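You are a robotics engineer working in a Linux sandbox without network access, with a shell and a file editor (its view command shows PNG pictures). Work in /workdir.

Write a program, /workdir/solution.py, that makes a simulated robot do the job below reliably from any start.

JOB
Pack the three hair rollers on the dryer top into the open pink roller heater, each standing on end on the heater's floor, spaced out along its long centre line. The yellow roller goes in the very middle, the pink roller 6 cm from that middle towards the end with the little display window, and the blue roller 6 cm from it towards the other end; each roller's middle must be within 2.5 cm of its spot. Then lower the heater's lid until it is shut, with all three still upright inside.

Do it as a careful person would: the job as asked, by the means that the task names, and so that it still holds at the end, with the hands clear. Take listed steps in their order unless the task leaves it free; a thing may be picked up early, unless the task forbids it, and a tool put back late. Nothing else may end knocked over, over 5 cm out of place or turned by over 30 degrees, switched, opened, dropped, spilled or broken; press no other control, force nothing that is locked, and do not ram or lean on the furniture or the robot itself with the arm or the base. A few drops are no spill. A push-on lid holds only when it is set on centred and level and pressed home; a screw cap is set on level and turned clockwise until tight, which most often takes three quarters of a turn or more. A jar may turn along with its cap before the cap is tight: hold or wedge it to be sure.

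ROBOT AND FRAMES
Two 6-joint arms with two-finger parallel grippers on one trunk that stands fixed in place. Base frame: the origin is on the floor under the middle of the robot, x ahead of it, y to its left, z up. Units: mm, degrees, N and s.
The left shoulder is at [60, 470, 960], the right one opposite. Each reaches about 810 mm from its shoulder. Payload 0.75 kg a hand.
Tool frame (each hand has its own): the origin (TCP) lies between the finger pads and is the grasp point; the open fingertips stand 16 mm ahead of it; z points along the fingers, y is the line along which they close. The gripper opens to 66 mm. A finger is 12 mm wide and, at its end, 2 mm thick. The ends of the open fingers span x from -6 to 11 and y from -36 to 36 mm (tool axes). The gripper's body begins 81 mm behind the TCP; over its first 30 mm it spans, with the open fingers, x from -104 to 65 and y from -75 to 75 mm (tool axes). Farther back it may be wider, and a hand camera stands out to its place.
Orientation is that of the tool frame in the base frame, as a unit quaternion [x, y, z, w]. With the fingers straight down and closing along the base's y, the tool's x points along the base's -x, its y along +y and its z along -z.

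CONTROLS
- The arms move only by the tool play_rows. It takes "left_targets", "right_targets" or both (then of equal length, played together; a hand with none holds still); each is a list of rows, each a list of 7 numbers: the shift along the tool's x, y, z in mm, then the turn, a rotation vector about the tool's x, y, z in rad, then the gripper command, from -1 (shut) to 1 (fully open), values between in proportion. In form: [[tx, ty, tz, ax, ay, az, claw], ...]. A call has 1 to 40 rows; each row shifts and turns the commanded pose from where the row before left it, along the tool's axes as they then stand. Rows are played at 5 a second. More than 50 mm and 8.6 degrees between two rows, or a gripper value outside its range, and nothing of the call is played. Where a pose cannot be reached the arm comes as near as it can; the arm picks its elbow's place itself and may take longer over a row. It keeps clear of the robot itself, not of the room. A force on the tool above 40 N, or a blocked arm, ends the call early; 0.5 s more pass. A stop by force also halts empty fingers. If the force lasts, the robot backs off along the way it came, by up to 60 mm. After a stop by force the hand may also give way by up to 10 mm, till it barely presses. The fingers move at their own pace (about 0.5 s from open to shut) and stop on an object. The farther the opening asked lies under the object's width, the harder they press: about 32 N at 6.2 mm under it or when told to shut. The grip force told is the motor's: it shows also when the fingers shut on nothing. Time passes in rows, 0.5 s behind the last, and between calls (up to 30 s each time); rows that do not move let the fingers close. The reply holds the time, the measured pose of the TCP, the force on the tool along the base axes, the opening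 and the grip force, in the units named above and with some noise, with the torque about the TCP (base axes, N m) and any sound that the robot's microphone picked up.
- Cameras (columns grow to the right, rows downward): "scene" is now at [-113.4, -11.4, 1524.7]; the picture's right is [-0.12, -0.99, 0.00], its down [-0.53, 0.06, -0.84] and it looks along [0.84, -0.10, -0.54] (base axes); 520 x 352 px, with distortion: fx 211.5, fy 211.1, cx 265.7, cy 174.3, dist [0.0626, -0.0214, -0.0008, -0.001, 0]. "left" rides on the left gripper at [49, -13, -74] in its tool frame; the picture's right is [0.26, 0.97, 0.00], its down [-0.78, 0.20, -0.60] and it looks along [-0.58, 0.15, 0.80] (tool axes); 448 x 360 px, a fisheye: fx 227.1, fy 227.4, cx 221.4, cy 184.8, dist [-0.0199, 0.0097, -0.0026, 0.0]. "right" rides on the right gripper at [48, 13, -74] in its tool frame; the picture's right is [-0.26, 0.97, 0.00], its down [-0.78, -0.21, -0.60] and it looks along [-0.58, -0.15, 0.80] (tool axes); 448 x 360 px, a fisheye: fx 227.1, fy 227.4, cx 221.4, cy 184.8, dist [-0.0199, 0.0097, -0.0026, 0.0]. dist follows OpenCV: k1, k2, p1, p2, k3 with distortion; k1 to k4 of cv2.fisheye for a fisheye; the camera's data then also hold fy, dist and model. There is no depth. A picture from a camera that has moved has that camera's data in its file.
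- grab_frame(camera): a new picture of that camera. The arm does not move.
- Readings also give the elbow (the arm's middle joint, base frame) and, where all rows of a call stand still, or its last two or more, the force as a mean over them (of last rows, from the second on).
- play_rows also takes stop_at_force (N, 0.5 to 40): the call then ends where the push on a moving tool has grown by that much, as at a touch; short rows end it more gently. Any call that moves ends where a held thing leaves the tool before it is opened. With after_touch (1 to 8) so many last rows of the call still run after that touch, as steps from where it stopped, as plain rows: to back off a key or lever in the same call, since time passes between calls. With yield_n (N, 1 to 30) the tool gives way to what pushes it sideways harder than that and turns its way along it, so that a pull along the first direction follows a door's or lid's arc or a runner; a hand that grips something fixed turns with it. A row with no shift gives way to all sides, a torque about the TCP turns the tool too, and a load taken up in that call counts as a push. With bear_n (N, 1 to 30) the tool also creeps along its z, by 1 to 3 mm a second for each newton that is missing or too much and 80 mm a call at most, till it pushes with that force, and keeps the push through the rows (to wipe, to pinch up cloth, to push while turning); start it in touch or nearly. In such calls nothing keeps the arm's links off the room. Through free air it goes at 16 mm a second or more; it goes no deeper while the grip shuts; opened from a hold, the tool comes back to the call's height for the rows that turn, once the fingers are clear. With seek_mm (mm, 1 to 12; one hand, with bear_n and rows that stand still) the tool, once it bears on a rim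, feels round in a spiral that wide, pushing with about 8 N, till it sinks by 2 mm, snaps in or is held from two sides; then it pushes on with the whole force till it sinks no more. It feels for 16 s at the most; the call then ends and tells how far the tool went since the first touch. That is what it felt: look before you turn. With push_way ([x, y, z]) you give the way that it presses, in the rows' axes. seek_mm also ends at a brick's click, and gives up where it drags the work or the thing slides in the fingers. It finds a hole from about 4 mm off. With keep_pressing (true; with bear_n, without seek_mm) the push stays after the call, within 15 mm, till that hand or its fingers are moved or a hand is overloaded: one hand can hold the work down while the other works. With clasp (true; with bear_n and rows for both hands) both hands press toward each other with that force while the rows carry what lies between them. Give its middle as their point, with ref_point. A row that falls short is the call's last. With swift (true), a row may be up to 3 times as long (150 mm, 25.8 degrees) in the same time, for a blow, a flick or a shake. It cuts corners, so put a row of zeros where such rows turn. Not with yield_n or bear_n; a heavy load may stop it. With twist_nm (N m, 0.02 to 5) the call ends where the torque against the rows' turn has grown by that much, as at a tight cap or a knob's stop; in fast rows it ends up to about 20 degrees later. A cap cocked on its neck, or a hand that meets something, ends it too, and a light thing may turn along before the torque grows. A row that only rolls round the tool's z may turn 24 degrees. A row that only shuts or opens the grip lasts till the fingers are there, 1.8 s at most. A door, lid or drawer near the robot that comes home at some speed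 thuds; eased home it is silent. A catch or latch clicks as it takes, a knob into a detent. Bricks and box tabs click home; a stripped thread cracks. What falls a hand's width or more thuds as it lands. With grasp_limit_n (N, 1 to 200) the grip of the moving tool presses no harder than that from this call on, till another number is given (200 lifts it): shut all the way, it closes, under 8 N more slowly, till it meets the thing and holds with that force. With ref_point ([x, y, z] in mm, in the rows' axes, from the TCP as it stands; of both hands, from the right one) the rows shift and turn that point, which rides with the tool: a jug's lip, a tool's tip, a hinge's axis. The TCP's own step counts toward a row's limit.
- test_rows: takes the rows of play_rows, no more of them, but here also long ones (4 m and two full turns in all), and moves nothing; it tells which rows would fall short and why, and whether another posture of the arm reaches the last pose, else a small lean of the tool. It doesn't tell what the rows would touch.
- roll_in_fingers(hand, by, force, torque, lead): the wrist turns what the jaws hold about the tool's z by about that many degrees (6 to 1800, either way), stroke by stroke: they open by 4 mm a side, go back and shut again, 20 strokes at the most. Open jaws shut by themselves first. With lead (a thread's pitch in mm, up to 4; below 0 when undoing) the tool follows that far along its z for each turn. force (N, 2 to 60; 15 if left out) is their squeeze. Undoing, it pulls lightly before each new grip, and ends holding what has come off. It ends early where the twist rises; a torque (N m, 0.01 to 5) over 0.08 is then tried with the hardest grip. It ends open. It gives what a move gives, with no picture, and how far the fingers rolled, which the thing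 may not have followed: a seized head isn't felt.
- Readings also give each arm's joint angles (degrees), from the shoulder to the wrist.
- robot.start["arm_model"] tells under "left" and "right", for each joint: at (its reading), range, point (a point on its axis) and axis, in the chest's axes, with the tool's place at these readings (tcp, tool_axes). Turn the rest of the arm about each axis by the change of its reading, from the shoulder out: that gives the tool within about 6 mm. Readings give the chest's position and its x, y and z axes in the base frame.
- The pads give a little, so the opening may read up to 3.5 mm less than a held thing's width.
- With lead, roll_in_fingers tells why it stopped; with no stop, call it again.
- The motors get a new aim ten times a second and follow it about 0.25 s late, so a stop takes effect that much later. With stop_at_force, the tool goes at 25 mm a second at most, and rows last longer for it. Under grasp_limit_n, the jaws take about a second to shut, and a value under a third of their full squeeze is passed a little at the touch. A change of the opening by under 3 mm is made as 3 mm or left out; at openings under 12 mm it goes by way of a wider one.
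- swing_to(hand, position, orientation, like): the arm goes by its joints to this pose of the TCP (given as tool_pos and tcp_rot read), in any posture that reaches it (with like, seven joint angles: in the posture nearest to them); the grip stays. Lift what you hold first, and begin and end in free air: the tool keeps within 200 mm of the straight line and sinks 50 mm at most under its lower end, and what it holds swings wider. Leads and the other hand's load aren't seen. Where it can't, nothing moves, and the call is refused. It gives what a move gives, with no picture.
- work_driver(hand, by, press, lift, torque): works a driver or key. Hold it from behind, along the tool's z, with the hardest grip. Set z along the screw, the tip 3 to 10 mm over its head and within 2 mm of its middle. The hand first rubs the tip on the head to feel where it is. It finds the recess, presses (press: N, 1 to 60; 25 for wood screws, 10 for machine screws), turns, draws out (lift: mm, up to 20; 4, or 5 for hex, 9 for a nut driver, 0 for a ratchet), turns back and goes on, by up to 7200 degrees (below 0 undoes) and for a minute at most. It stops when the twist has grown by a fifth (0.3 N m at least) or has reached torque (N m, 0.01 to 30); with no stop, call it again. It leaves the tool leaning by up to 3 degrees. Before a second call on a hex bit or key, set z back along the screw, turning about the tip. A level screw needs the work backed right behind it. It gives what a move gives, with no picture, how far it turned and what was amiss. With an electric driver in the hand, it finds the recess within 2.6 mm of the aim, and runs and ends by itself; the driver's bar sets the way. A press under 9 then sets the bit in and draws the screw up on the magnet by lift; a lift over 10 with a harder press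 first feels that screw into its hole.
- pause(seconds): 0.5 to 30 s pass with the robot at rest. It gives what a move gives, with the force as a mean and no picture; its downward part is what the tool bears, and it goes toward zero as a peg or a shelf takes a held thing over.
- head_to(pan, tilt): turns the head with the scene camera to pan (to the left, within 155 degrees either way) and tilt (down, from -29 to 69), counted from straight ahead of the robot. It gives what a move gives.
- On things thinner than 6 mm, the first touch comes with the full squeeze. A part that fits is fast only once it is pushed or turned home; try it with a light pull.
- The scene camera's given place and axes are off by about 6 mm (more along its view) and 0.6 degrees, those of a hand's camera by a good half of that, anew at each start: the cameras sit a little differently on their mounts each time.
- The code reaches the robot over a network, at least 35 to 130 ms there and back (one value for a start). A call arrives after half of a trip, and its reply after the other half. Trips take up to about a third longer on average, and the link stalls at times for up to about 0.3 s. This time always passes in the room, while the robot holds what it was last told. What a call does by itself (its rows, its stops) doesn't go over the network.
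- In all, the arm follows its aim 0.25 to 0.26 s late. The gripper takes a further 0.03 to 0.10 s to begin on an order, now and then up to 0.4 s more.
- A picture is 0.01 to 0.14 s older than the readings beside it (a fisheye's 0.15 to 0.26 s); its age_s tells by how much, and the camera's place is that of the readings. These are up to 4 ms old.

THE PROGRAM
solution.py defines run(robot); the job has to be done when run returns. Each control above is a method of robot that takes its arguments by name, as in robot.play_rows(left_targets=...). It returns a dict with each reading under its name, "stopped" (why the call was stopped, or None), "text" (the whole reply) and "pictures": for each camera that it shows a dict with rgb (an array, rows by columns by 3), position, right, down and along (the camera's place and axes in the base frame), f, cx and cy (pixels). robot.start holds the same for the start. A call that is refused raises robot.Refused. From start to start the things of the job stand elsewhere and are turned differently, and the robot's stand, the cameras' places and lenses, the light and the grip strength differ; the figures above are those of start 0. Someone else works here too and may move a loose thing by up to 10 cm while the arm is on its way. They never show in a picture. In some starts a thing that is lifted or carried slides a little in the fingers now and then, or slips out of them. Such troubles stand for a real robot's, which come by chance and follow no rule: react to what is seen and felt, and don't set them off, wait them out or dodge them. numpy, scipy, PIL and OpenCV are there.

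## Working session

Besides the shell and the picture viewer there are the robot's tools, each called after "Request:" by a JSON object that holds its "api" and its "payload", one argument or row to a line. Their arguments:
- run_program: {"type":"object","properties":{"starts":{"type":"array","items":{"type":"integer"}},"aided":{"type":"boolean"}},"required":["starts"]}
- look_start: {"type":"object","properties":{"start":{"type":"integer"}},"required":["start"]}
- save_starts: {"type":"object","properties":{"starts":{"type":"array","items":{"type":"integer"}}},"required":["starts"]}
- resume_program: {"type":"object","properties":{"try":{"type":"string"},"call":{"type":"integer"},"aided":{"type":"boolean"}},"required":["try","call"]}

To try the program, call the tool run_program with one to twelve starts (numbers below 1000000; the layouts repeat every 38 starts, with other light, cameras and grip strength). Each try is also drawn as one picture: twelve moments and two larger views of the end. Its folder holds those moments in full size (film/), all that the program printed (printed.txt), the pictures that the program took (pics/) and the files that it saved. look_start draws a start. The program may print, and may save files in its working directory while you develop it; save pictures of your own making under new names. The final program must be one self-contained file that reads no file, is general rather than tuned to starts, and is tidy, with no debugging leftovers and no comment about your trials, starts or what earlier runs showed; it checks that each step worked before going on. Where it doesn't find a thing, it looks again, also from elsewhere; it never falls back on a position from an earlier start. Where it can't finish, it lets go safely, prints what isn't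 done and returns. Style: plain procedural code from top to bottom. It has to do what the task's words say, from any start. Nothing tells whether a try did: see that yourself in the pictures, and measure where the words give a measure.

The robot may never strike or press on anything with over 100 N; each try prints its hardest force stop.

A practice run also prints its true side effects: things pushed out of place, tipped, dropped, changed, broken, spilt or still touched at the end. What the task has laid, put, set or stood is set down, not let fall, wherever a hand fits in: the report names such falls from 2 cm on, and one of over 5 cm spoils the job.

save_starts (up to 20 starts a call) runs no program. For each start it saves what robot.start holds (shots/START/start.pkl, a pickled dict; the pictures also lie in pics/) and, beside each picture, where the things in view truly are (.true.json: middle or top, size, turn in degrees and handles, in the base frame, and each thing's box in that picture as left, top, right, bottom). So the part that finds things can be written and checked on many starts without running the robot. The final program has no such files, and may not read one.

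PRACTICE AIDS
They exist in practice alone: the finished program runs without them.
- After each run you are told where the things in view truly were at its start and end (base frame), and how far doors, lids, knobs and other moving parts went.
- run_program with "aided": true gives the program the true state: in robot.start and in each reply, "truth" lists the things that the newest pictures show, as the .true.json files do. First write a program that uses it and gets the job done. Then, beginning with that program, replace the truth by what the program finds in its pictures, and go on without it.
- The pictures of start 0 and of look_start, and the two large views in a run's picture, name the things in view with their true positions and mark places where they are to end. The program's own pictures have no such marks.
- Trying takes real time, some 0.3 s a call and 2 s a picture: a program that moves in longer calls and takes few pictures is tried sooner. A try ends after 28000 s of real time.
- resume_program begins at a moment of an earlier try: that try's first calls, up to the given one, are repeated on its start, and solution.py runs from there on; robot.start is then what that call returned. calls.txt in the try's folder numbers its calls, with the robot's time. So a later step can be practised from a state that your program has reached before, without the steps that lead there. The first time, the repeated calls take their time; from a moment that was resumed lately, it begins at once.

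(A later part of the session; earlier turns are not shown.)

```bash
cd /workdir && ls src dev && wc -l src/* && cat src/a_const.py src/b_geom.py
```

```text
dev:
ba.py
base.py
brief.sh
build.py
err.py
fing.py
fit.py
fric.py
geo.py
lib.py
loads.sh
mont.py
p1.py
probe.py
show.py
t1.py
t10.py
t11.py
t12.py
t2.py
t3.py
t4.py
t5.py
t6.py
t7.py
t8.py
t9.py
vis.py

src:
a_const.py
b_geom.py
c_vision.py
d_look.py
e_move.py
f_plan.py
g_steps.py
y_run.py
z_debug.py
   61 src/a_const.py
  142 src/b_geom.py
  287 src/c_vision.py
  156 src/d_look.py
  142 src/e_move.py
  139 src/f_plan.py
  166 src/g_steps.py
   15 src/y_run.py
   38 src/z_debug.py
 1146 total
"""Packs the three hair rollers into the roller heater and shuts its lid.

Places are in the heater's frame, in mm and degrees: the origin lies on the dryer top under the
middle of the tub, x points to the hinge, y to the end with the display and z up. Each arm finds
its own relation to that frame by fitting the heater's outline in the pictures of its hand camera.
"""
from functools import lru_cache
from itertools import product

import cv2
import numpy as np
from scipy.ndimage import map_coordinates
from scipy.optimize import least_squares

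X, Y, Z = np.eye(3)

# The arms. Joints: waist, shoulder, elbow, forearm roll, wrist pitch, wrist roll.
SHOULDERS = {"left": np.array([60.0, 470.0, 960.0]), "right": np.array([60.0, -470.0, 960.0])}
UPPER_ARM, FOREARM, WRIST_TO_TCP, ELBOW_OFFSET = 305.94, 300.0, 200.0, 11.31
JOINT_LOW = np.array([-100.0, -60.0, 16.0, -168.0, 18.0, -170.0])
JOINT_HIGH = np.array([100.0, 79.0, 150.0, 168.0, 122.0, 170.0])
JOINT_SAG = np.array([0.0, -1.3, 0.15, 0.0, -0.3, 0.0])
JOINT_FRICTION = np.array([0.15, 1.0, 0.42, 0.12, 0.21, 0.16])
# An arm's calibration: joint offsets, the hand's offset, the heater's place and its yaw.
CALIBRATION_DOUBT = np.array([1, 1, 1, 3, 3, 3, 2.5, 2.5, 2.5, 12, 12, 6, 2.5])
CALIBRATION_DRIFT = np.array([0.1, 0.15, 0.15, 0.4, 0.4, 0.4, 0.3, 0.3, 0.3, 0.5, 0.5, 0.5, 0.05])
# Sections of a finger: z, lowest x, highest x and thickness, in the tool's axes.
FINGER = np.array([[16, -4, 9, 2.5], [-26, -17, 20, 20.5], [-42, -25, 25, 26], [-50, -28, 27, 27],
                   [-58, -23, 23, 28], [-76, -22, 22, 28]])
HAND_BLOCKS = [((-24, -75, -105), (24, 75, -78)), ((24, -26, -90), (65, 26, -66)),
               ((-104, -21, -135), (-24, 21, -90))]

# The heater. The lid's parts are in its own axes: out from the hinge, along the hinge, upward.
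DRYER_HEIGHT = 915.0
TUB = ((-55.3, -100, 5.6), (55.3, 100, 89))
LEDGE = ((-95.3, -100, 4), (-50, 100, 36.6))
LID_PLATE = ((0.4, -99.7, -1.7), (110, 99.7, 2.8))
LID_TAB = ((105, -29.1, -3.2), (126.2, 29.1, 3.8))
HINGE = np.array([55.0, 0.0, 94.0])
DISPLAY, DISPLAY_HALF = np.array([-76.4, 60.0, 37.3]), (8.9, 25.9)
BUTTON, BUTTON_RADIUS = np.array([-76.0, -75.0, 37.8]), 13.2
TUB_FLOOR, LID_OPEN = 16.0, 100.0
# Boxes that the arms keep out of: the tub's walls and floor, the ledge with its button, then the
# dryer with its panel, the side wall, the cabinets and the strips where the cord and oddments lie.
KEEP_OUT = np.array([
    [(-55, -100, 0), (-50, 100, 89)], [(50, -100, 0), (55, 100, 89)],
    [(-55, -100, 0), (55, -95, 89)], [(-55, 95, 0), (55, 100, 89)],
    [(-55, -100, 0), (55, 100, TUB_FLOOR)], [(-96, -100, 0), (-50, 100, 44)],
    [(-260, -900, -500), (900, 900, 0)], [(330, -900, 0), (900, 900, 900)],
    [(-100, -900, 0), (900, -470, 900)], [(50, -900, 470), (900, 900, 900)],
    [(100, 170, 0), (120, 190, 68)], [(215, -200, 0), (300, -60, 30)]], float)

# The rollers. Tints are (red - green, blue - green) over the brightest channel.
ROLLER_RADIUS, ROLLER_LENGTH = 15.7, 60.0
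SPOTS = {"pink": np.array([0.0, 60.0]), "blue": np.array([0.0, -60.0]), "yellow": np.zeros(2)}
TINTS = {"pink": (0.29, 0.085), "blue": (-0.25, 0.34), "yellow": (0.12, -0.55),
         "heater": (0.16, -0.01), "dryer": (0.0, 0.0)}
# A roller is held with this point of the pads on its axis, GRIP_DEPTH under its top.
GRIP_POINT, GRIP_DEPTH, GRIP_FORCE = np.array([2.5, 0.0, 4.0]), 5.0, 20.0
PICK_GAP, RELEASE_GAP = 50, 40
LEANS = (20, 25, 30, 35, 40, 45, 50, 55, 60, 65)


# ---------------------------------------------------------------- geometry and kinematics

def unit(v):
    return v / (np.linalg.norm(v, axis=-1, keepdims=True) + 1e-12)


def spin(axis, angle):
    return cv2.Rodrigues(np.radians(angle) * np.asarray(axis, float))[0]


def rotation_vector(rotation):
    return cv2.Rodrigues(np.ascontiguousarray(rotation))[0].ravel()


def angle_between(a, b):
    return np.degrees(np.arctan2(np.linalg.norm(np.cross(a, b)), a @ b))


def swing(a, b):
    """The smallest rotation that takes direction a to direction b."""
    return spin(unit(np.cross(a, b)), angle_between(a, b))


def aim(heading, lean):
    """Tool axes with the fingers leaning from straight down towards a heading."""
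    return spin(Z, heading) @ spin(Y, 180 - lean)


def forward(hand, q):
    """The TCP, the tool's axes and the elbow in the base frame."""
    upper = spin(Z, q[0]) @ spin(Y, q[1])
    fore = upper @ spin(Y, q[2])
    tool = fore @ spin(Z, q[3]) @ spin(Y, q[4]) @ spin(Z, q[5])
    elbow = SHOULDERS[hand] + UPPER_ARM * upper[:, 2]
    return elbow + FOREARM * fore[:, 2] + WRIST_TO_TCP * tool[:, 2], tool, elbow


def inverse(hand, tcp, tool):
    wrist = tcp - WRIST_TO_TCP * tool[:, 2] - SHOULDERS[hand]
    cosine = (wrist @ wrist - UPPER_ARM ** 2 - FOREARM ** 2) / (2 * UPPER_ARM * FOREARM)
    bend = np.arccos(np.clip(cosine, -1, 1))
    lift = (np.arctan2(np.hypot(wrist[0], wrist[1]), wrist[2])
            - np.arctan2(FOREARM * np.sin(bend), UPPER_ARM + FOREARM * np.cos(bend)))
    q = np.degrees([np.arctan2(wrist[1], wrist[0]), lift, bend])
    m = (spin(Z, q[0]) @ spin(Y, q[1] + q[2])).T @ tool
    return np.r_[q, np.degrees([np.arctan2(m[1, 2], m[0, 2]), np.arccos(np.clip(m[2, 2], -1, 1)),
                                np.arctan2(m[2, 1], -m[2, 0])])]


def true_pose(arm, q, calibration=None):
    """Where the TCP, the tool's axes and the elbow really are, in the heater's frame."""
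    c = arm["calibration"] if calibration is None else calibration
    tcp, tool, elbow = forward(arm["hand"], q + c[:6])
    back = spin(Z, -c[12])
    return back @ (tcp + tool @ c[6:9] - c[9:12]), back @ tool, back @ (elbow - c[9:12])


def joints_for(arm, tcp, tool, give=0):
    """Joint readings that put the tool at a pose, or None. It may tilt by `give` to reach it."""
    c = arm["calibration"]
    turn = spin(Z, c[12])
    tcp, tool = turn @ tcp + c[9:12], turn @ tool
    outward = unit(np.cross(tool[:, 2], tcp - SHOULDERS[arm["hand"]]))
    for tilt in range(give + 1):
        tilted = spin(outward, tilt) @ tool
        q = inverse(arm["hand"], tcp - tilted @ c[6:9], tilted) - c[:6]
        if np.all(q >= JOINT_LOW) and np.all(q <= JOINT_HIGH):
            return q
    return None


def lid_axes(angle):
    return spin(Y, angle) * [-1, 1, 1]


def heater_boxes(lid):
    """Origin, axes and corners of the tub, the ledge, the lid's plate and its tab."""
    frames = [(np.zeros(3), np.eye(3))] * 2 + [(HINGE, lid_axes(lid))] * 2
    return [(*frame, *np.array(box, float)) for frame, box in zip(frames, (TUB, LEDGE, LID_PLATE, LID_TAB))]


def roller_rims(centre, axis, count=36):
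    angles = np.linspace(0, 2 * np.pi, count, endpoint=False)
    ring = ROLLER_RADIUS * np.c_[np.cos(angles), np.sin(angles), np.zeros(count)]
    rims = np.r_[ring + Z * ROLLER_LENGTH / 2, ring - Z * ROLLER_LENGTH / 2]
    return centre + rims @ swing(Z, axis).T


def rectangle(x0, x1, y0, y1, z, pitch):
    xs, ys = (np.linspace(a, b, int((b - a) / pitch) + 2) for a, b in ((x0, x1), (y0, y1)))
    return [(x, y, z) for x in xs for y in (y0, y1)] + [(x, y, z) for x in (x0, x1) for y in ys[1:-1]]


@lru_cache(maxsize=None)
def finger_points(gap):
    """Points on the finger on the tool's +y side."""
    points = []
    for z in np.r_[16:-40:-4, -40:-77:-9]:
        x0, x1, thickness = (np.interp(-z, -FINGER[:, 0], FINGER[:, k]) for k in (1, 2, 3))
        points += rectangle(x0, x1, gap / 2, gap / 2 + thickness, z, 9)
    return np.array(points)


@lru_cache(maxsize=None)
def hand_points(gap):
    blocks = [point for low, high in HAND_BLOCKS for z in np.linspace(low[2], high[2], 3)
              for point in rectangle(low[0], high[0], low[1], high[1], z, 11)]
    return np.r_[finger_points(gap), finger_points(gap) * [1, -1, 1], blocks]


def box_distance(points, low, high):
    outside = np.maximum(low - points, points - high)
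    return np.sqrt((np.maximum(outside, 0) ** 2).sum(-1)) + np.minimum(outside.max(-1), 0)


def obstacle_distance(points, lid, rollers):
    """How far each point is from the nearest thing in the room."""
    distances = [box_distance(points, low, high) for low, high in KEEP_OUT]
    if lid is not None:
        distances += [box_distance((points - origin) @ axes, low, high)
                      for origin, axes, low, high in heater_boxes(lid)[2:]]
    half = np.array([ROLLER_RADIUS, ROLLER_LENGTH / 2])
    for centre, axis in rollers:
        along = (points - centre) @ axis
        across = np.linalg.norm(points - centre - along[:, None] * axis, axis=1)
        distances.append(box_distance(np.c_[across, along], -half, half))
    return np.min(distances, axis=0)


def clearance(arm, q, gap, lid, rollers, load=None):
    """The room left around the hand, its load and the forearm in a posture."""
    tcp, tool, elbow = true_pose(arm, q)
    points = hand_points(round(gap))
    if load is not None:
        points = np.r_[points, roller_rims(*load, 12)]
    wrist = tcp - WRIST_TO_TCP * tool[:, 2]
    links = np.r_[np.linspace(tcp - 130 * tool[:, 2], wrist, 4), np.linspace(wrist, elbow, 12)]
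    distances = obstacle_distance(np.r_[links, tcp + points @ tool.T], lid, rollers)
    distances[:len(links)] -= 42
    return distances.min()
```

```bash
cd /workdir && cat src/c_vision.py src/d_look.py
```

```text
# ---------------------------------------------------------------- pictures

def view_of(picture):
    """A camera: its lens, its place and, as columns, the picture's right, down and along."""
    axes = np.array([picture["right"], picture["down"], picture["along"]], float).T
    return {"lens": picture, "at": np.array(picture["position"], float), "axes": axes}


def placed(view, origin, axes):
    """The same camera when the frame it is given in stands at origin with these axes."""
    return {"lens": view["lens"], "at": origin + axes @ view["at"], "axes": axes @ view["axes"]}


def project(view, points):
    lens, k = view["lens"], view["lens"]["dist"]
    c = (points - view["at"]) @ view["axes"]
    if lens["model"] == "fisheye":
        radius = np.hypot(c[:, 0], c[:, 1]) + 1e-9
        t = np.arctan2(radius, c[:, 2])
        flat = c[:, :2] * (t * np.polyval([k[3], k[2], k[1], k[0], 1], t * t) / radius)[:, None]
    else:
        a, b = np.clip(c[:, :2] / np.maximum(c[:, 2:], 1e-6), -1.6, 1.6).T
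        r2 = a * a + b * b
        scale = np.polyval([k[4], k[1], k[0], 1], r2)
        flat = np.c_[a * scale + 2 * k[2] * a * b + k[3] * (r2 + 2 * a * a),
                     b * scale + k[2] * (r2 + 2 * b * b) + 2 * k[3] * a * b]
    return flat * [lens["f"], lens["fy"]] + [lens["cx"], lens["cy"]]


def pixel_rays(view):
    """The direction in which each pixel looks."""
    lens, k = view["lens"], view["lens"]["dist"]
    rows, columns = np.indices(lens["rgb"].shape[:2])
    x, y = (columns - lens["cx"]) / lens["f"], (rows - lens["cy"]) / lens["fy"]
    if lens["model"] == "fisheye":
        t = radius = np.hypot(x, y) + 1e-9
        for _ in range(5):
            t = radius / np.polyval([k[3], k[2], k[1], k[0], 1], t * t)
        rays = np.dstack([x * np.sin(t) / radius, y * np.sin(t) / radius, np.cos(t)])
    else:
        a, b = x, y
        for _ in range(6):
            r2 = a * a + b * b
            scale = np.polyval([k[4], k[1], k[0], 1], r2)
            a, b = ((x - 2 * k[2] * a * b - k[3] * (r2 + 2 * a * a)) / scale,
                    (y - k[2] * (r2 + 2 * b * b) - 2 * k[3] * a * b) / scale)
        rays = unit(np.dstack([a, b, np.ones_like(a)]))
    return rays @ view["axes"].T


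def at_height(eye, rays, z):
    return eye + rays * ((z - eye[2]) / np.minimum(rays[..., 2:], -1e-3))


def ray_hits(eye, rays, box):
    """In lengths of each ray, how far it goes before it enters the box (inf if never)."""
    origin, axes, low, high = box
    start, way = (eye - origin) @ axes, rays @ axes + 1e-12
    a, b = (low - start) / way, (high - start) / way
    enter, leave = np.minimum(a, b).max(-1), np.maximum(a, b).min(-1)
    return np.where((enter < leave) & (leave > 0), enter, np.inf)


def sample(image, pixels):
    return map_coordinates(image, [pixels[..., 1], pixels[..., 0]], output=float, order=1)


def blur(image, sigma):
    return cv2.GaussianBlur(image.astype(np.float32), (0, 0), sigma)


def grow(mask, size):
    return cv2.dilate(mask.astype(np.uint8), np.ones((size, size), np.uint8)) > 0


def white_of(pixels):
    """The commonest colour among bright pixels, or None if there are too few."""
    pixels = pixels[(pixels.max(1) < 250) & (pixels.min(1) > 70)].astype(float)
    if len(pixels) < 2000:
        return None
    chroma = np.log(pixels[:, [0, 2]] / pixels[:, [1]])
    mode = np.median(chroma, axis=0)
    for width in (0.1, 0.06, 0.04, 0.04):
        mode = np.average(chroma, 0, np.exp(-((chroma - mode) ** 2).sum(1) / (2 * width ** 2)) + 1e-12)
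    return np.exp([mode[0], 0, mode[1]])


def tint_masks(image):
    """For each roller the pixels of its colour, out to where its tint has fallen by half."""
    smooth = blur(image, 0.7)
    top = smooth.max(2)
    tint = (smooth[..., [0, 2]] - smooth[..., [1]]) / (top[..., None] + 3)
    misses = {name: np.linalg.norm(tint - known, axis=2) for name, known in TINTS.items()}
    least, masks = np.min(list(misses.values()), axis=0), {}
    for colour in SPOTS:
        full = np.hypot(*TINTS[colour])
        core = (misses[colour] == least) & (least < 0.05 + 0.5 * full) & (top > 35)
        core = cv2.morphologyEx(core.astype(np.uint8), cv2.MORPH_OPEN, np.ones((2, 2), np.uint8))
        strength = (tint @ TINTS[colour] / full).astype(np.float32)
        background = np.maximum(cv2.erode(strength, np.ones((5, 5), np.uint8)), 0)
        masks[colour] = grow(core, 5) & (strength > (background + 0.9 * full) / 2) & (top > 25)
    return masks


def pinkness(image):
    return np.clip(image @ [1, -1.5, 0.5] / (blur(image[..., 1], 4) + 15), -0.08, 0.35)


def blobs(mask, least):
    """The mask's largest patches."""
    count, labels, stats, _ = cv2.connectedComponentsWithStats(grow(mask, 3).astype(np.uint8))
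    order = sorted(range(1, count), key=lambda k: -stats[k, cv2.CC_STAT_AREA])
    return [patch for patch in (mask & (labels == k) for k in order[:3]) if patch.sum() >= least]


def finger_mask(camera, gap):
    mask = np.zeros(camera["lens"]["rgb"].shape[:2], np.uint8)
    for side in (-1, 1):
        pixels = project(camera, finger_points(round(gap)) * [1, side, 1])
        cv2.fillConvexPoly(mask, cv2.convexHull(pixels.round().astype(np.int32)), 1)
    return mask > 0


@lru_cache(maxsize=None)
def heater_edges(lid):
    """Rows along the heater's edges: point, direction, both faces' normals, rounding, box."""
    rows = []
    for index, (origin, axes, low, high) in enumerate(heater_boxes(lid)):
        for k, a, b in product(range(3), (-1, 1), (-1, 1)):
            i, j = [other for other in range(3) if other != k]
            rounding = (10.6 if k == 2 else 2.3 if b > 0 else 3.8, 6.4, 1.0, 1.0)[index]
            for along in np.arange(low[k] + 7, high[k] - 6, 7.0):
                point = np.zeros(3)
                point[k] = along
                point[i] = (high if a > 0 else low)[i] - a * rounding
                point[j] = (high if b > 0 else low)[j] - b * rounding
                rows.append(np.r_[origin + axes @ point, axes[:, k], a * axes[:, i], b * axes[:, j], rounding, index])
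    for (along, across, k), side in product(((X, Y, 0), (Y, X, 1)), (-1, 1)):
        for step in np.arange(3 - DISPLAY_HALF[k], DISPLAY_HALF[k] - 2, 5.8):
            point = DISPLAY + step * along + side * DISPLAY_HALF[1 - k] * across
            rows.append(np.r_[point, along, -side * across, -side * across, 0, -1])
    for angle in range(0, 360, 24):
        outward, along, _ = spin(Z, angle).T
        rows.append(np.r_[BUTTON + BUTTON_RADIUS * outward, along, -outward, -outward, 0, -1])
    return np.array(rows)


def heater_outline(view, lid):
    """Points where pink meets something else in this view, with their tangents and outward ways."""
    edges, eye = heater_edges(lid), view["at"]
    points, tangents, first, second = (edges[:, k:k + 3] for k in (0, 3, 6, 9))
    rounding, owner = edges[:, 12:13], edges[:, 13]
    sight = unit(points - eye)
    outward = unit(np.cross(tangents, sight))
    outward *= np.sign((outward * (first + second)).sum(1, keepdims=True))
    points = points + rounding * outward
    shown = np.where(owner >= 0, (sight * first).sum(1) * (sight * second).sum(1) < 0, sight[:, 2] < -0.3)
    beside = points + outward * 4 * np.linalg.norm(points - eye, axis=1, keepdims=True) / view["lens"]["f"]
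    for index, box in enumerate(heater_boxes(lid)):
        unhidden = ray_hits(eye, points - eye, box) > 0.97
        against_room = np.isinf(ray_hits(eye, beside - eye, box))
        shown &= np.where(owner >= 0, (owner == index) | (unhidden & against_room), unhidden | (index == 1))
    return points[shown], tangents[shown], outward[shown]


def finger_outline(view, gap):
    """The same for the two straight edges of each finger that stand against the room."""
    points, tangents, outward = [], [], []
    for side, (tip, root) in product((-1, 1), (((8, 3.3, 14), (16, 20.5, -26)), ((-2.7, 0.3, 14), (-16.9, 4.2, -26)))):
        tip, root, core = (np.array([tip, root, (-2, 10, -20)]) + Y * gap / 2) * [1, side, 1]
        normal = unit(np.cross(root - tip, tip - view["at"]))
        points += list(np.linspace(tip, root, 13)[1:])
        tangents += [unit(root - tip)] * 12
        outward += [normal * np.sign(normal @ (tip - core))] * 12
    return np.array(points), np.array(tangents), np.array(outward)


def outline_pixels(view, outline, usable):
    """The outline's points that fall on usable pixels, those pixels and their outward normals."""
    points, tangents, outward = outline
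    pixels = project(view, points)
    normals = unit((project(view, points + tangents) - pixels)[:, ::-1] * [-1, 1])
    normals *= np.sign((normals * (project(view, points + outward) - pixels)).sum(1, keepdims=True))
    keep = sample(usable, pixels) > 0.9
    return points[keep], pixels[keep], normals[keep]


def nearest_edges(image, usable, pixels, normals, reach):
    """Along each normal, the place where the image falls most steeply, and how clear that is."""
    steps = np.arange(-reach - 1, reach + 1.01, 0.5)
    line = pixels[:, None] + normals[:, None] * steps[:, None]
    sideways = (normals[:, ::-1] * [-2, 2])[:, None]
    profile = sum(sample(image, line + k * sideways) for k in (-1, 0, 1)) / 3
    known = sample(usable, line) > 0.9
    fall = (profile[:, :-4] - profile[:, 4:]) * (known[:, :-4] & known[:, 4:])
    steps = steps[2:-2]
    best = np.clip(np.argmax(fall * np.exp(-0.5 * (steps / reach) ** 2), axis=1), 1, len(steps) - 2)
    a, b, c = (fall[np.arange(len(best)), best + k] for k in (-1, 0, 1))
    shift = steps[best] + 0.5 * np.clip(0.5 * (a - c) / np.minimum(a - 2 * b + c, -1e-6), -1, 1)
    return pixels + normals * shift[:, None], np.clip((b - 0.015) / 0.05, 0, 1)


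def pixel_slopes(view_at, state, points):
    """How the points' pixels change with each number of the state."""
    here = project(view_at(state), points)
    return np.stack([(project(view_at(state + step), points) - here) / 0.01
                     for step in 0.01 * np.eye(len(state))], axis=-1)


def rough_fit(image, usable, view_at, outline_of, state, doubt):
    """Searches the ways in which the state is most in doubt for the best match of the outline."""
    view = view_at(state)
    points, pixels, normals = outline_pixels(view, outline_of(view), usable)
    root = np.linalg.cholesky(doubt)
    slopes = pixel_slopes(view_at, state, points) @ root
    _, sizes, ways = np.linalg.svd(slopes.reshape(-1, len(state)), full_matrices=False)
    counts = np.minimum(np.round(0.7 * sizes / np.sqrt(len(points))), 14)[:4].astype(int)
    counts[2:] = np.minimum(counts[2:], 3)
    grid = np.array(list(product(*[np.arange(-n, n + 1) * 2.5 / (n + 0.5) for n in counts])))
    tries = grid @ ways[:len(counts)]
    smooth = blur(image * usable, 2.5) / (blur(usable, 2.5) + 1e-3)
    down, right = np.gradient(smooth) * usable
    moved = pixels + np.einsum("pij,tj->tpi", slopes, tries)
    falls = -(sample(right, moved) * normals[:, 0] + sample(down, moved) * normals[:, 1])
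    best = np.argmax(np.clip(falls, -0.01, 0.025).mean(1) - 0.0002 * (grid ** 2).sum(1))
    return state + root @ tries[best], smooth


def fit_outline(image, usable, view_at, outline_of, state, doubt):
    """Refines a state till its outline lies on the image's edges.

    Returns the state, its covariance, how many points lie on an edge and how many are in view.
    """
    usable = usable.astype(np.float32)
    if len(outline_pixels(view_at(state), outline_of(view_at(state)), usable)[0]) < 20:
        return state, doubt, 0, 0
    fitted, smooth = rough_fit(image, usable, view_at, outline_of, state, doubt)
    sharp, prior = blur(image, 0.8), np.linalg.inv(doubt)
    for reach, spread in ((12, 5), (9, 3.5), (7, 2.5), (5, 1.8), (4, 1.3), (3, 1), (3, 0.8)):
        view = view_at(fitted)
        points, pixels, normals = outline_pixels(view, outline_of(view), usable)
        if len(points) < 12:
            return state, doubt, 0, 0
        targets, weights = nearest_edges(smooth if reach > 8 else sharp, usable, pixels, normals, reach)
        slopes = np.einsum("pij,pi->pj", pixel_slopes(view_at, fitted, points), normals)
        for _ in range(3):
            misses = ((project(view_at(fitted), points) - targets) * normals).sum(1)
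            trust = weights / (1 + (misses / spread) ** 2) ** 2 / (2 * spread) ** 2
            covariance = np.linalg.inv(prior + slopes.T @ (slopes * trust[:, None]))
            fitted = fitted - covariance @ (slopes.T @ (trust * misses) + prior @ (fitted - state))
    return fitted, covariance, int(((weights > 0.3) & (np.abs(misses) < 1.5)).sum()), len(points)


def fit_roller(view, rays, hidden, boxes, centre, axis, doubt):
    """Fits a roller's hull to the rays of a patch's border, starting from a centre and an axis.

    doubt holds the freedom of the centre and of the axis' turn along each of the frame's axes.
    Returns the centre, the axis, the miss in pixels and the share of the outline that was seen.
    """
    eye, focal = view["at"], view["lens"]["f"]
    frame = swing(Z, unit(rays.mean(0)))
    angles = np.linspace(0, 2 * np.pi, 32, endpoint=False)
    ways = np.array([np.cos(angles), np.sin(angles)])

    def extents(directions):
        local = directions @ frame
        return focal * local[:, :2] / np.maximum(local[:, 2:], 1e-3) @ ways

    def roller(change):
        return centre + change[:3] * doubt[:3], spin(change[3:] * doubt[3:], 1) @ axis

    def misses(change):
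        return extents(roller_rims(*roller(change)) - eye).max(0) - measured

    measured, change = extents(rays).max(0) + 0.3, np.zeros(6)
    for spread in (3.0, 1.0, 0.7):
        rims = roller_rims(*roller(change))
        corners = rims[extents(rims - eye).argmax(0)]
        seen = sample(1.0 - hidden, project(view, corners)) > 0.9
        for box in boxes:
            seen &= ray_hits(eye, corners - eye, box) > 1
        change = least_squares(lambda c: np.r_[np.arcsinh(np.where(seen, misses(c), np.minimum(misses(c), 0)) / spread), c],
                               change, method="lm", diff_step=None, max_nfev=150).x
    left = np.where(seen, misses(change), np.minimum(misses(change), 0))
    return (*roller(change), np.sqrt(((left ** 2).sum() + change @ change) / max(seen.sum(), 1)), seen.mean())


# ---------------------------------------------------------------- finding things

def border_rays(patch, rays):
    return rays[patch & grow(~patch, 3)]


def in_tub(centre):
    return abs(centre[0]) < 50 and abs(centre[1]) < 95


def on_dryer(centre):
    beside_heater = box_distance(centre[:2], np.array([-95, -100]), np.array([55, 100])) > 5
    return beside_heater and -260 < centre[0] < 340 and -470 < centre[1] < 400


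def shift_of(before, after):
    """How far a roller's ends have moved."""
    tilt = np.linalg.norm(np.cross(before[1], after[1]))
    return np.linalg.norm(after[0] - before[0]) + tilt * ROLLER_LENGTH / 2


def find_roller(view, rays, mask, hidden, lid):
    """The roller that the mask shows, standing or lying, and how well it is seen; or None."""
    boxes = heater_boxes(lid)
    walls = [(np.zeros(3), np.eye(3), low, high) for low, high in KEEP_OUT[:4]] + boxes[1:]
    postures = [(Z, ROLLER_LENGTH / 2, [80, 80, 2.5, 0.5, 0.5, 0])]
    postures += [(spin(Z, heading) @ X, ROLLER_RADIUS, [80, 80, 2.5, 0, 0, 60]) for heading in (0, 60, 120)]
    best, least = None, 1.6
    for patch, (axis, height, doubt) in product(blobs(mask, 25), postures):
        if least < 0.8:
            break
        for floor, raised, allowed in ((0, 0, on_dryer), (TUB_FLOOR, 0.6 * height, in_tub)):
            guess = at_height(view["at"], unit(rays[patch].mean(0)), floor + height + raised) - Z * raised
            if np.abs(guess[:2]).max() > (130 if floor else 520):
                continue
            centre, lie, miss, share = fit_roller(view, border_rays(patch, rays), hidden, walls,
                                                  guess, axis, np.array(doubt))
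            miss += 0.3 * (axis is not Z)
            note("   try", patch.sum(), floor, axis, centre, lie.round(2), "%.2f %.2f" % (miss, share), level=2)  #DBG
            if miss < least and share > (0.35 if axis is Z or floor else 0.6) and allowed(centre):
                roller = np.r_[centre[:2], floor + height], Z if axis is Z else lie
                best, least = (roller, share ** 3 / np.linalg.norm(centre - view["at"])), miss
                note("   z", centre[2] - floor - height, level=2)  #DBG
    return best


def note_rollers(job, view, masks, hidden):
    """Updates the places of the rollers that a picture shows, and returns their colours."""
    rays, seen = pixel_rays(view), []
    near = np.abs(at_height(view["at"], rays, ROLLER_LENGTH)[..., :2]).max(2) < 480
    for colour in SPOTS:
        if all(arm["holds"] != colour for arm in job["arms"].values()):
            found = find_roller(view, rays, masks[colour] & near, hidden, job["lid"])
            if found is None:
                continue
            (roller, quality), known = found, job["rollers"].get(colour)
            if known is None or quality > 0.5 * job["quality"][colour] or shift_of(known, roller) > 20:
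                job["rollers"][colour], job["quality"][colour] = roller, quality
            seen.append(colour)
    note("  saw", *[(c, *job["rollers"][c][0].round(1).tolist(), *([] if job["rollers"][c][1] is Z else job["rollers"][c][1].round(2).tolist())) for c in seen])  #DBG
    return seen


def from_heater(view, heater):
    back = spin(Z, -heater[3])
    return placed(view, -back @ heater[:3], back)


def look_over_scene(job, picture):
    """Finds the heater and the rollers with the head camera. Returns the heater's place and yaw."""
    view = view_of(picture)
    rays = pixel_rays(view)
    ground = at_height(view["at"], rays, DRYER_HEIGHT)
    ahead = (ground[..., 0] > 250) & (np.abs(ground[..., 1]) < 600)
    white = white_of(picture["rgb"][ahead & (ground[..., 0] < 900)])
    if white is None:
        return None
    image = picture["rgb"] / white
    masks, pink = tint_masks(image), pinkness(image)
    usable = ~grow(masks["blue"] | masks["yellow"] | (blur(image.max(2), 1) < 30), 3)
    for patch in blobs((blur(pink, 1.5) > 0.08) & ahead & (ground[..., 0] < 1300) & usable, 500):
        middle = at_height(view["at"], unit(rays[patch].mean(0)), DRYER_HEIGHT + TUB[1][2])
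        fits = [fit_outline(pink, usable, lambda state: from_heater(view, state),
                            lambda v: heater_outline(v, job["lid"]),
                            np.r_[middle[:2], DRYER_HEIGHT, yaw], np.diag([25, 25, 4, 10.0]) ** 2)
                for yaw in range(-80, 81, 20)]
        heater, _, matched, shown = max(fits, key=lambda fit: fit[2])
        note("scene", heater, matched, shown)  #DBG
        if matched > max(60, 0.6 * shown):
            note_rollers(job, from_heater(view, heater), masks, np.zeros(pink.shape))
            return heater
    return None


def measure_mount(arm, picture):
    """Finds from the fingers' edges how far the hand camera sits off its given place."""
    camera = dict(arm["camera"], lens=picture)
    darkness = -0.35 * np.log(picture["rgb"].mean(2) + 60)
    mount, _, matched, shown = fit_outline(darkness, np.ones(darkness.shape), lambda s: placed(camera, s, np.eye(3)),
                                           lambda v: finger_outline(v, arm["gap"]), np.zeros(3), np.eye(3) * 2.8 ** 2)
    note("  mount", mount, matched, shown)  #DBG
    if matched > 0.6 * shown > 0:
        arm["mount"], arm["mount known"] = mount, True


def take_picture(job, arm):
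    """A white-balanced hand picture, the camera in the tool's axes and the pixels that show nothing."""
    picture = job["robot"].grab_frame(camera=arm["hand"])["pictures"][arm["hand"]]
    if not arm["mount known"] and arm["holds"] is None and arm["gap"] > 40:
        measure_mount(arm, picture)
    camera = placed(dict(arm["camera"], lens=picture), arm["mount"], np.eye(3))
    fingers = finger_mask(camera, arm["gap"])
    view = placed(camera, *true_pose(arm, arm["q"])[:2])
    rays = pixel_rays(view)
    ground = at_height(view["at"], rays, 0)
    heater = (np.zeros(3), np.eye(3), np.array([-110, -115, 0]), np.array([90, 115, 220]))
    bare = (np.abs(ground[..., :2] - [60, -100]) < [230, 330]).all(2) & np.isinf(ray_hits(view["at"], rays, heater))
    white = white_of(picture["rgb"][bare & ~fingers])
    if white is not None:
        arm["white"] = white
    return picture["rgb"] / arm["white"], camera, grow(fingers | (blur(picture["rgb"].max(2), 1.5) < 24), 5)


def look(job, arm):
    """Updates the arm's calibration, the rollers' places and its load. Returns what it saw."""
    image, camera, hidden = take_picture(job, arm)
    masks, seen = tint_masks(image), []
    dump("looks", DEBUG["n"] + 1, dict(arm), dict(job["rollers"]), camera, job["lid"])  #DBG
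    rollers = [patch for colour in SPOTS for patch in blobs(masks[colour], 40)]
    usable = ~grow(np.any([hidden] + rollers, axis=0), 9)

    def view_at(calibration):
        return placed(camera, *true_pose(arm, arm["q"], calibration)[:2])

    change = np.abs(arm["q"] - arm["looked from"]).max() / 20
    doubt = arm["doubt"] + np.diag(CALIBRATION_DRIFT ** 2) * np.clip(change, 0.2, 2)
    calibration, covariance, matched, shown = fit_outline(
        pinkness(image), usable, view_at, lambda v: heater_outline(v, job["lid"]), arm["calibration"], doubt)
    note("  look", arm["hand"], "%d/%d" % (matched, shown), "shift", true_pose(arm, arm["q"], calibration)[0] - true_pose(arm, arm["q"])[0], "cal", calibration)  #DBG
    if matched > max(25, 0.6 * shown):
        arm["calibration"], arm["doubt"], arm["looked from"] = calibration, covariance, arm["q"]
        seen.append("heater")
    if arm["holds"] is not None:
        for patch in blobs(masks[arm["holds"]], 400)[:1]:
            *load, miss, share = fit_roller(camera, border_rays(patch, pixel_rays(camera)), hidden & False, [],
                                            *arm["load"], np.array([8, 2, 8, 4, 15, 4]))
            note("  load", load[0], load[1].round(2), "lean %.1f miss %.2f share %.2f" % (np.degrees(np.arctan2(-load[1][0], -load[1][2])), miss, share))  #DBG
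            if miss < 2.5 and share > 0.3:
                arm["load"] = tuple(load)
                seen.append("load")
        hidden = hidden | grow(masks[arm["holds"]], 5)
    seen += note_rollers(job, view_at(arm["calibration"]), masks, hidden)
    draw(job, arm, image, camera, view_at(arm["calibration"]), usable)  #DBG
    return seen
```

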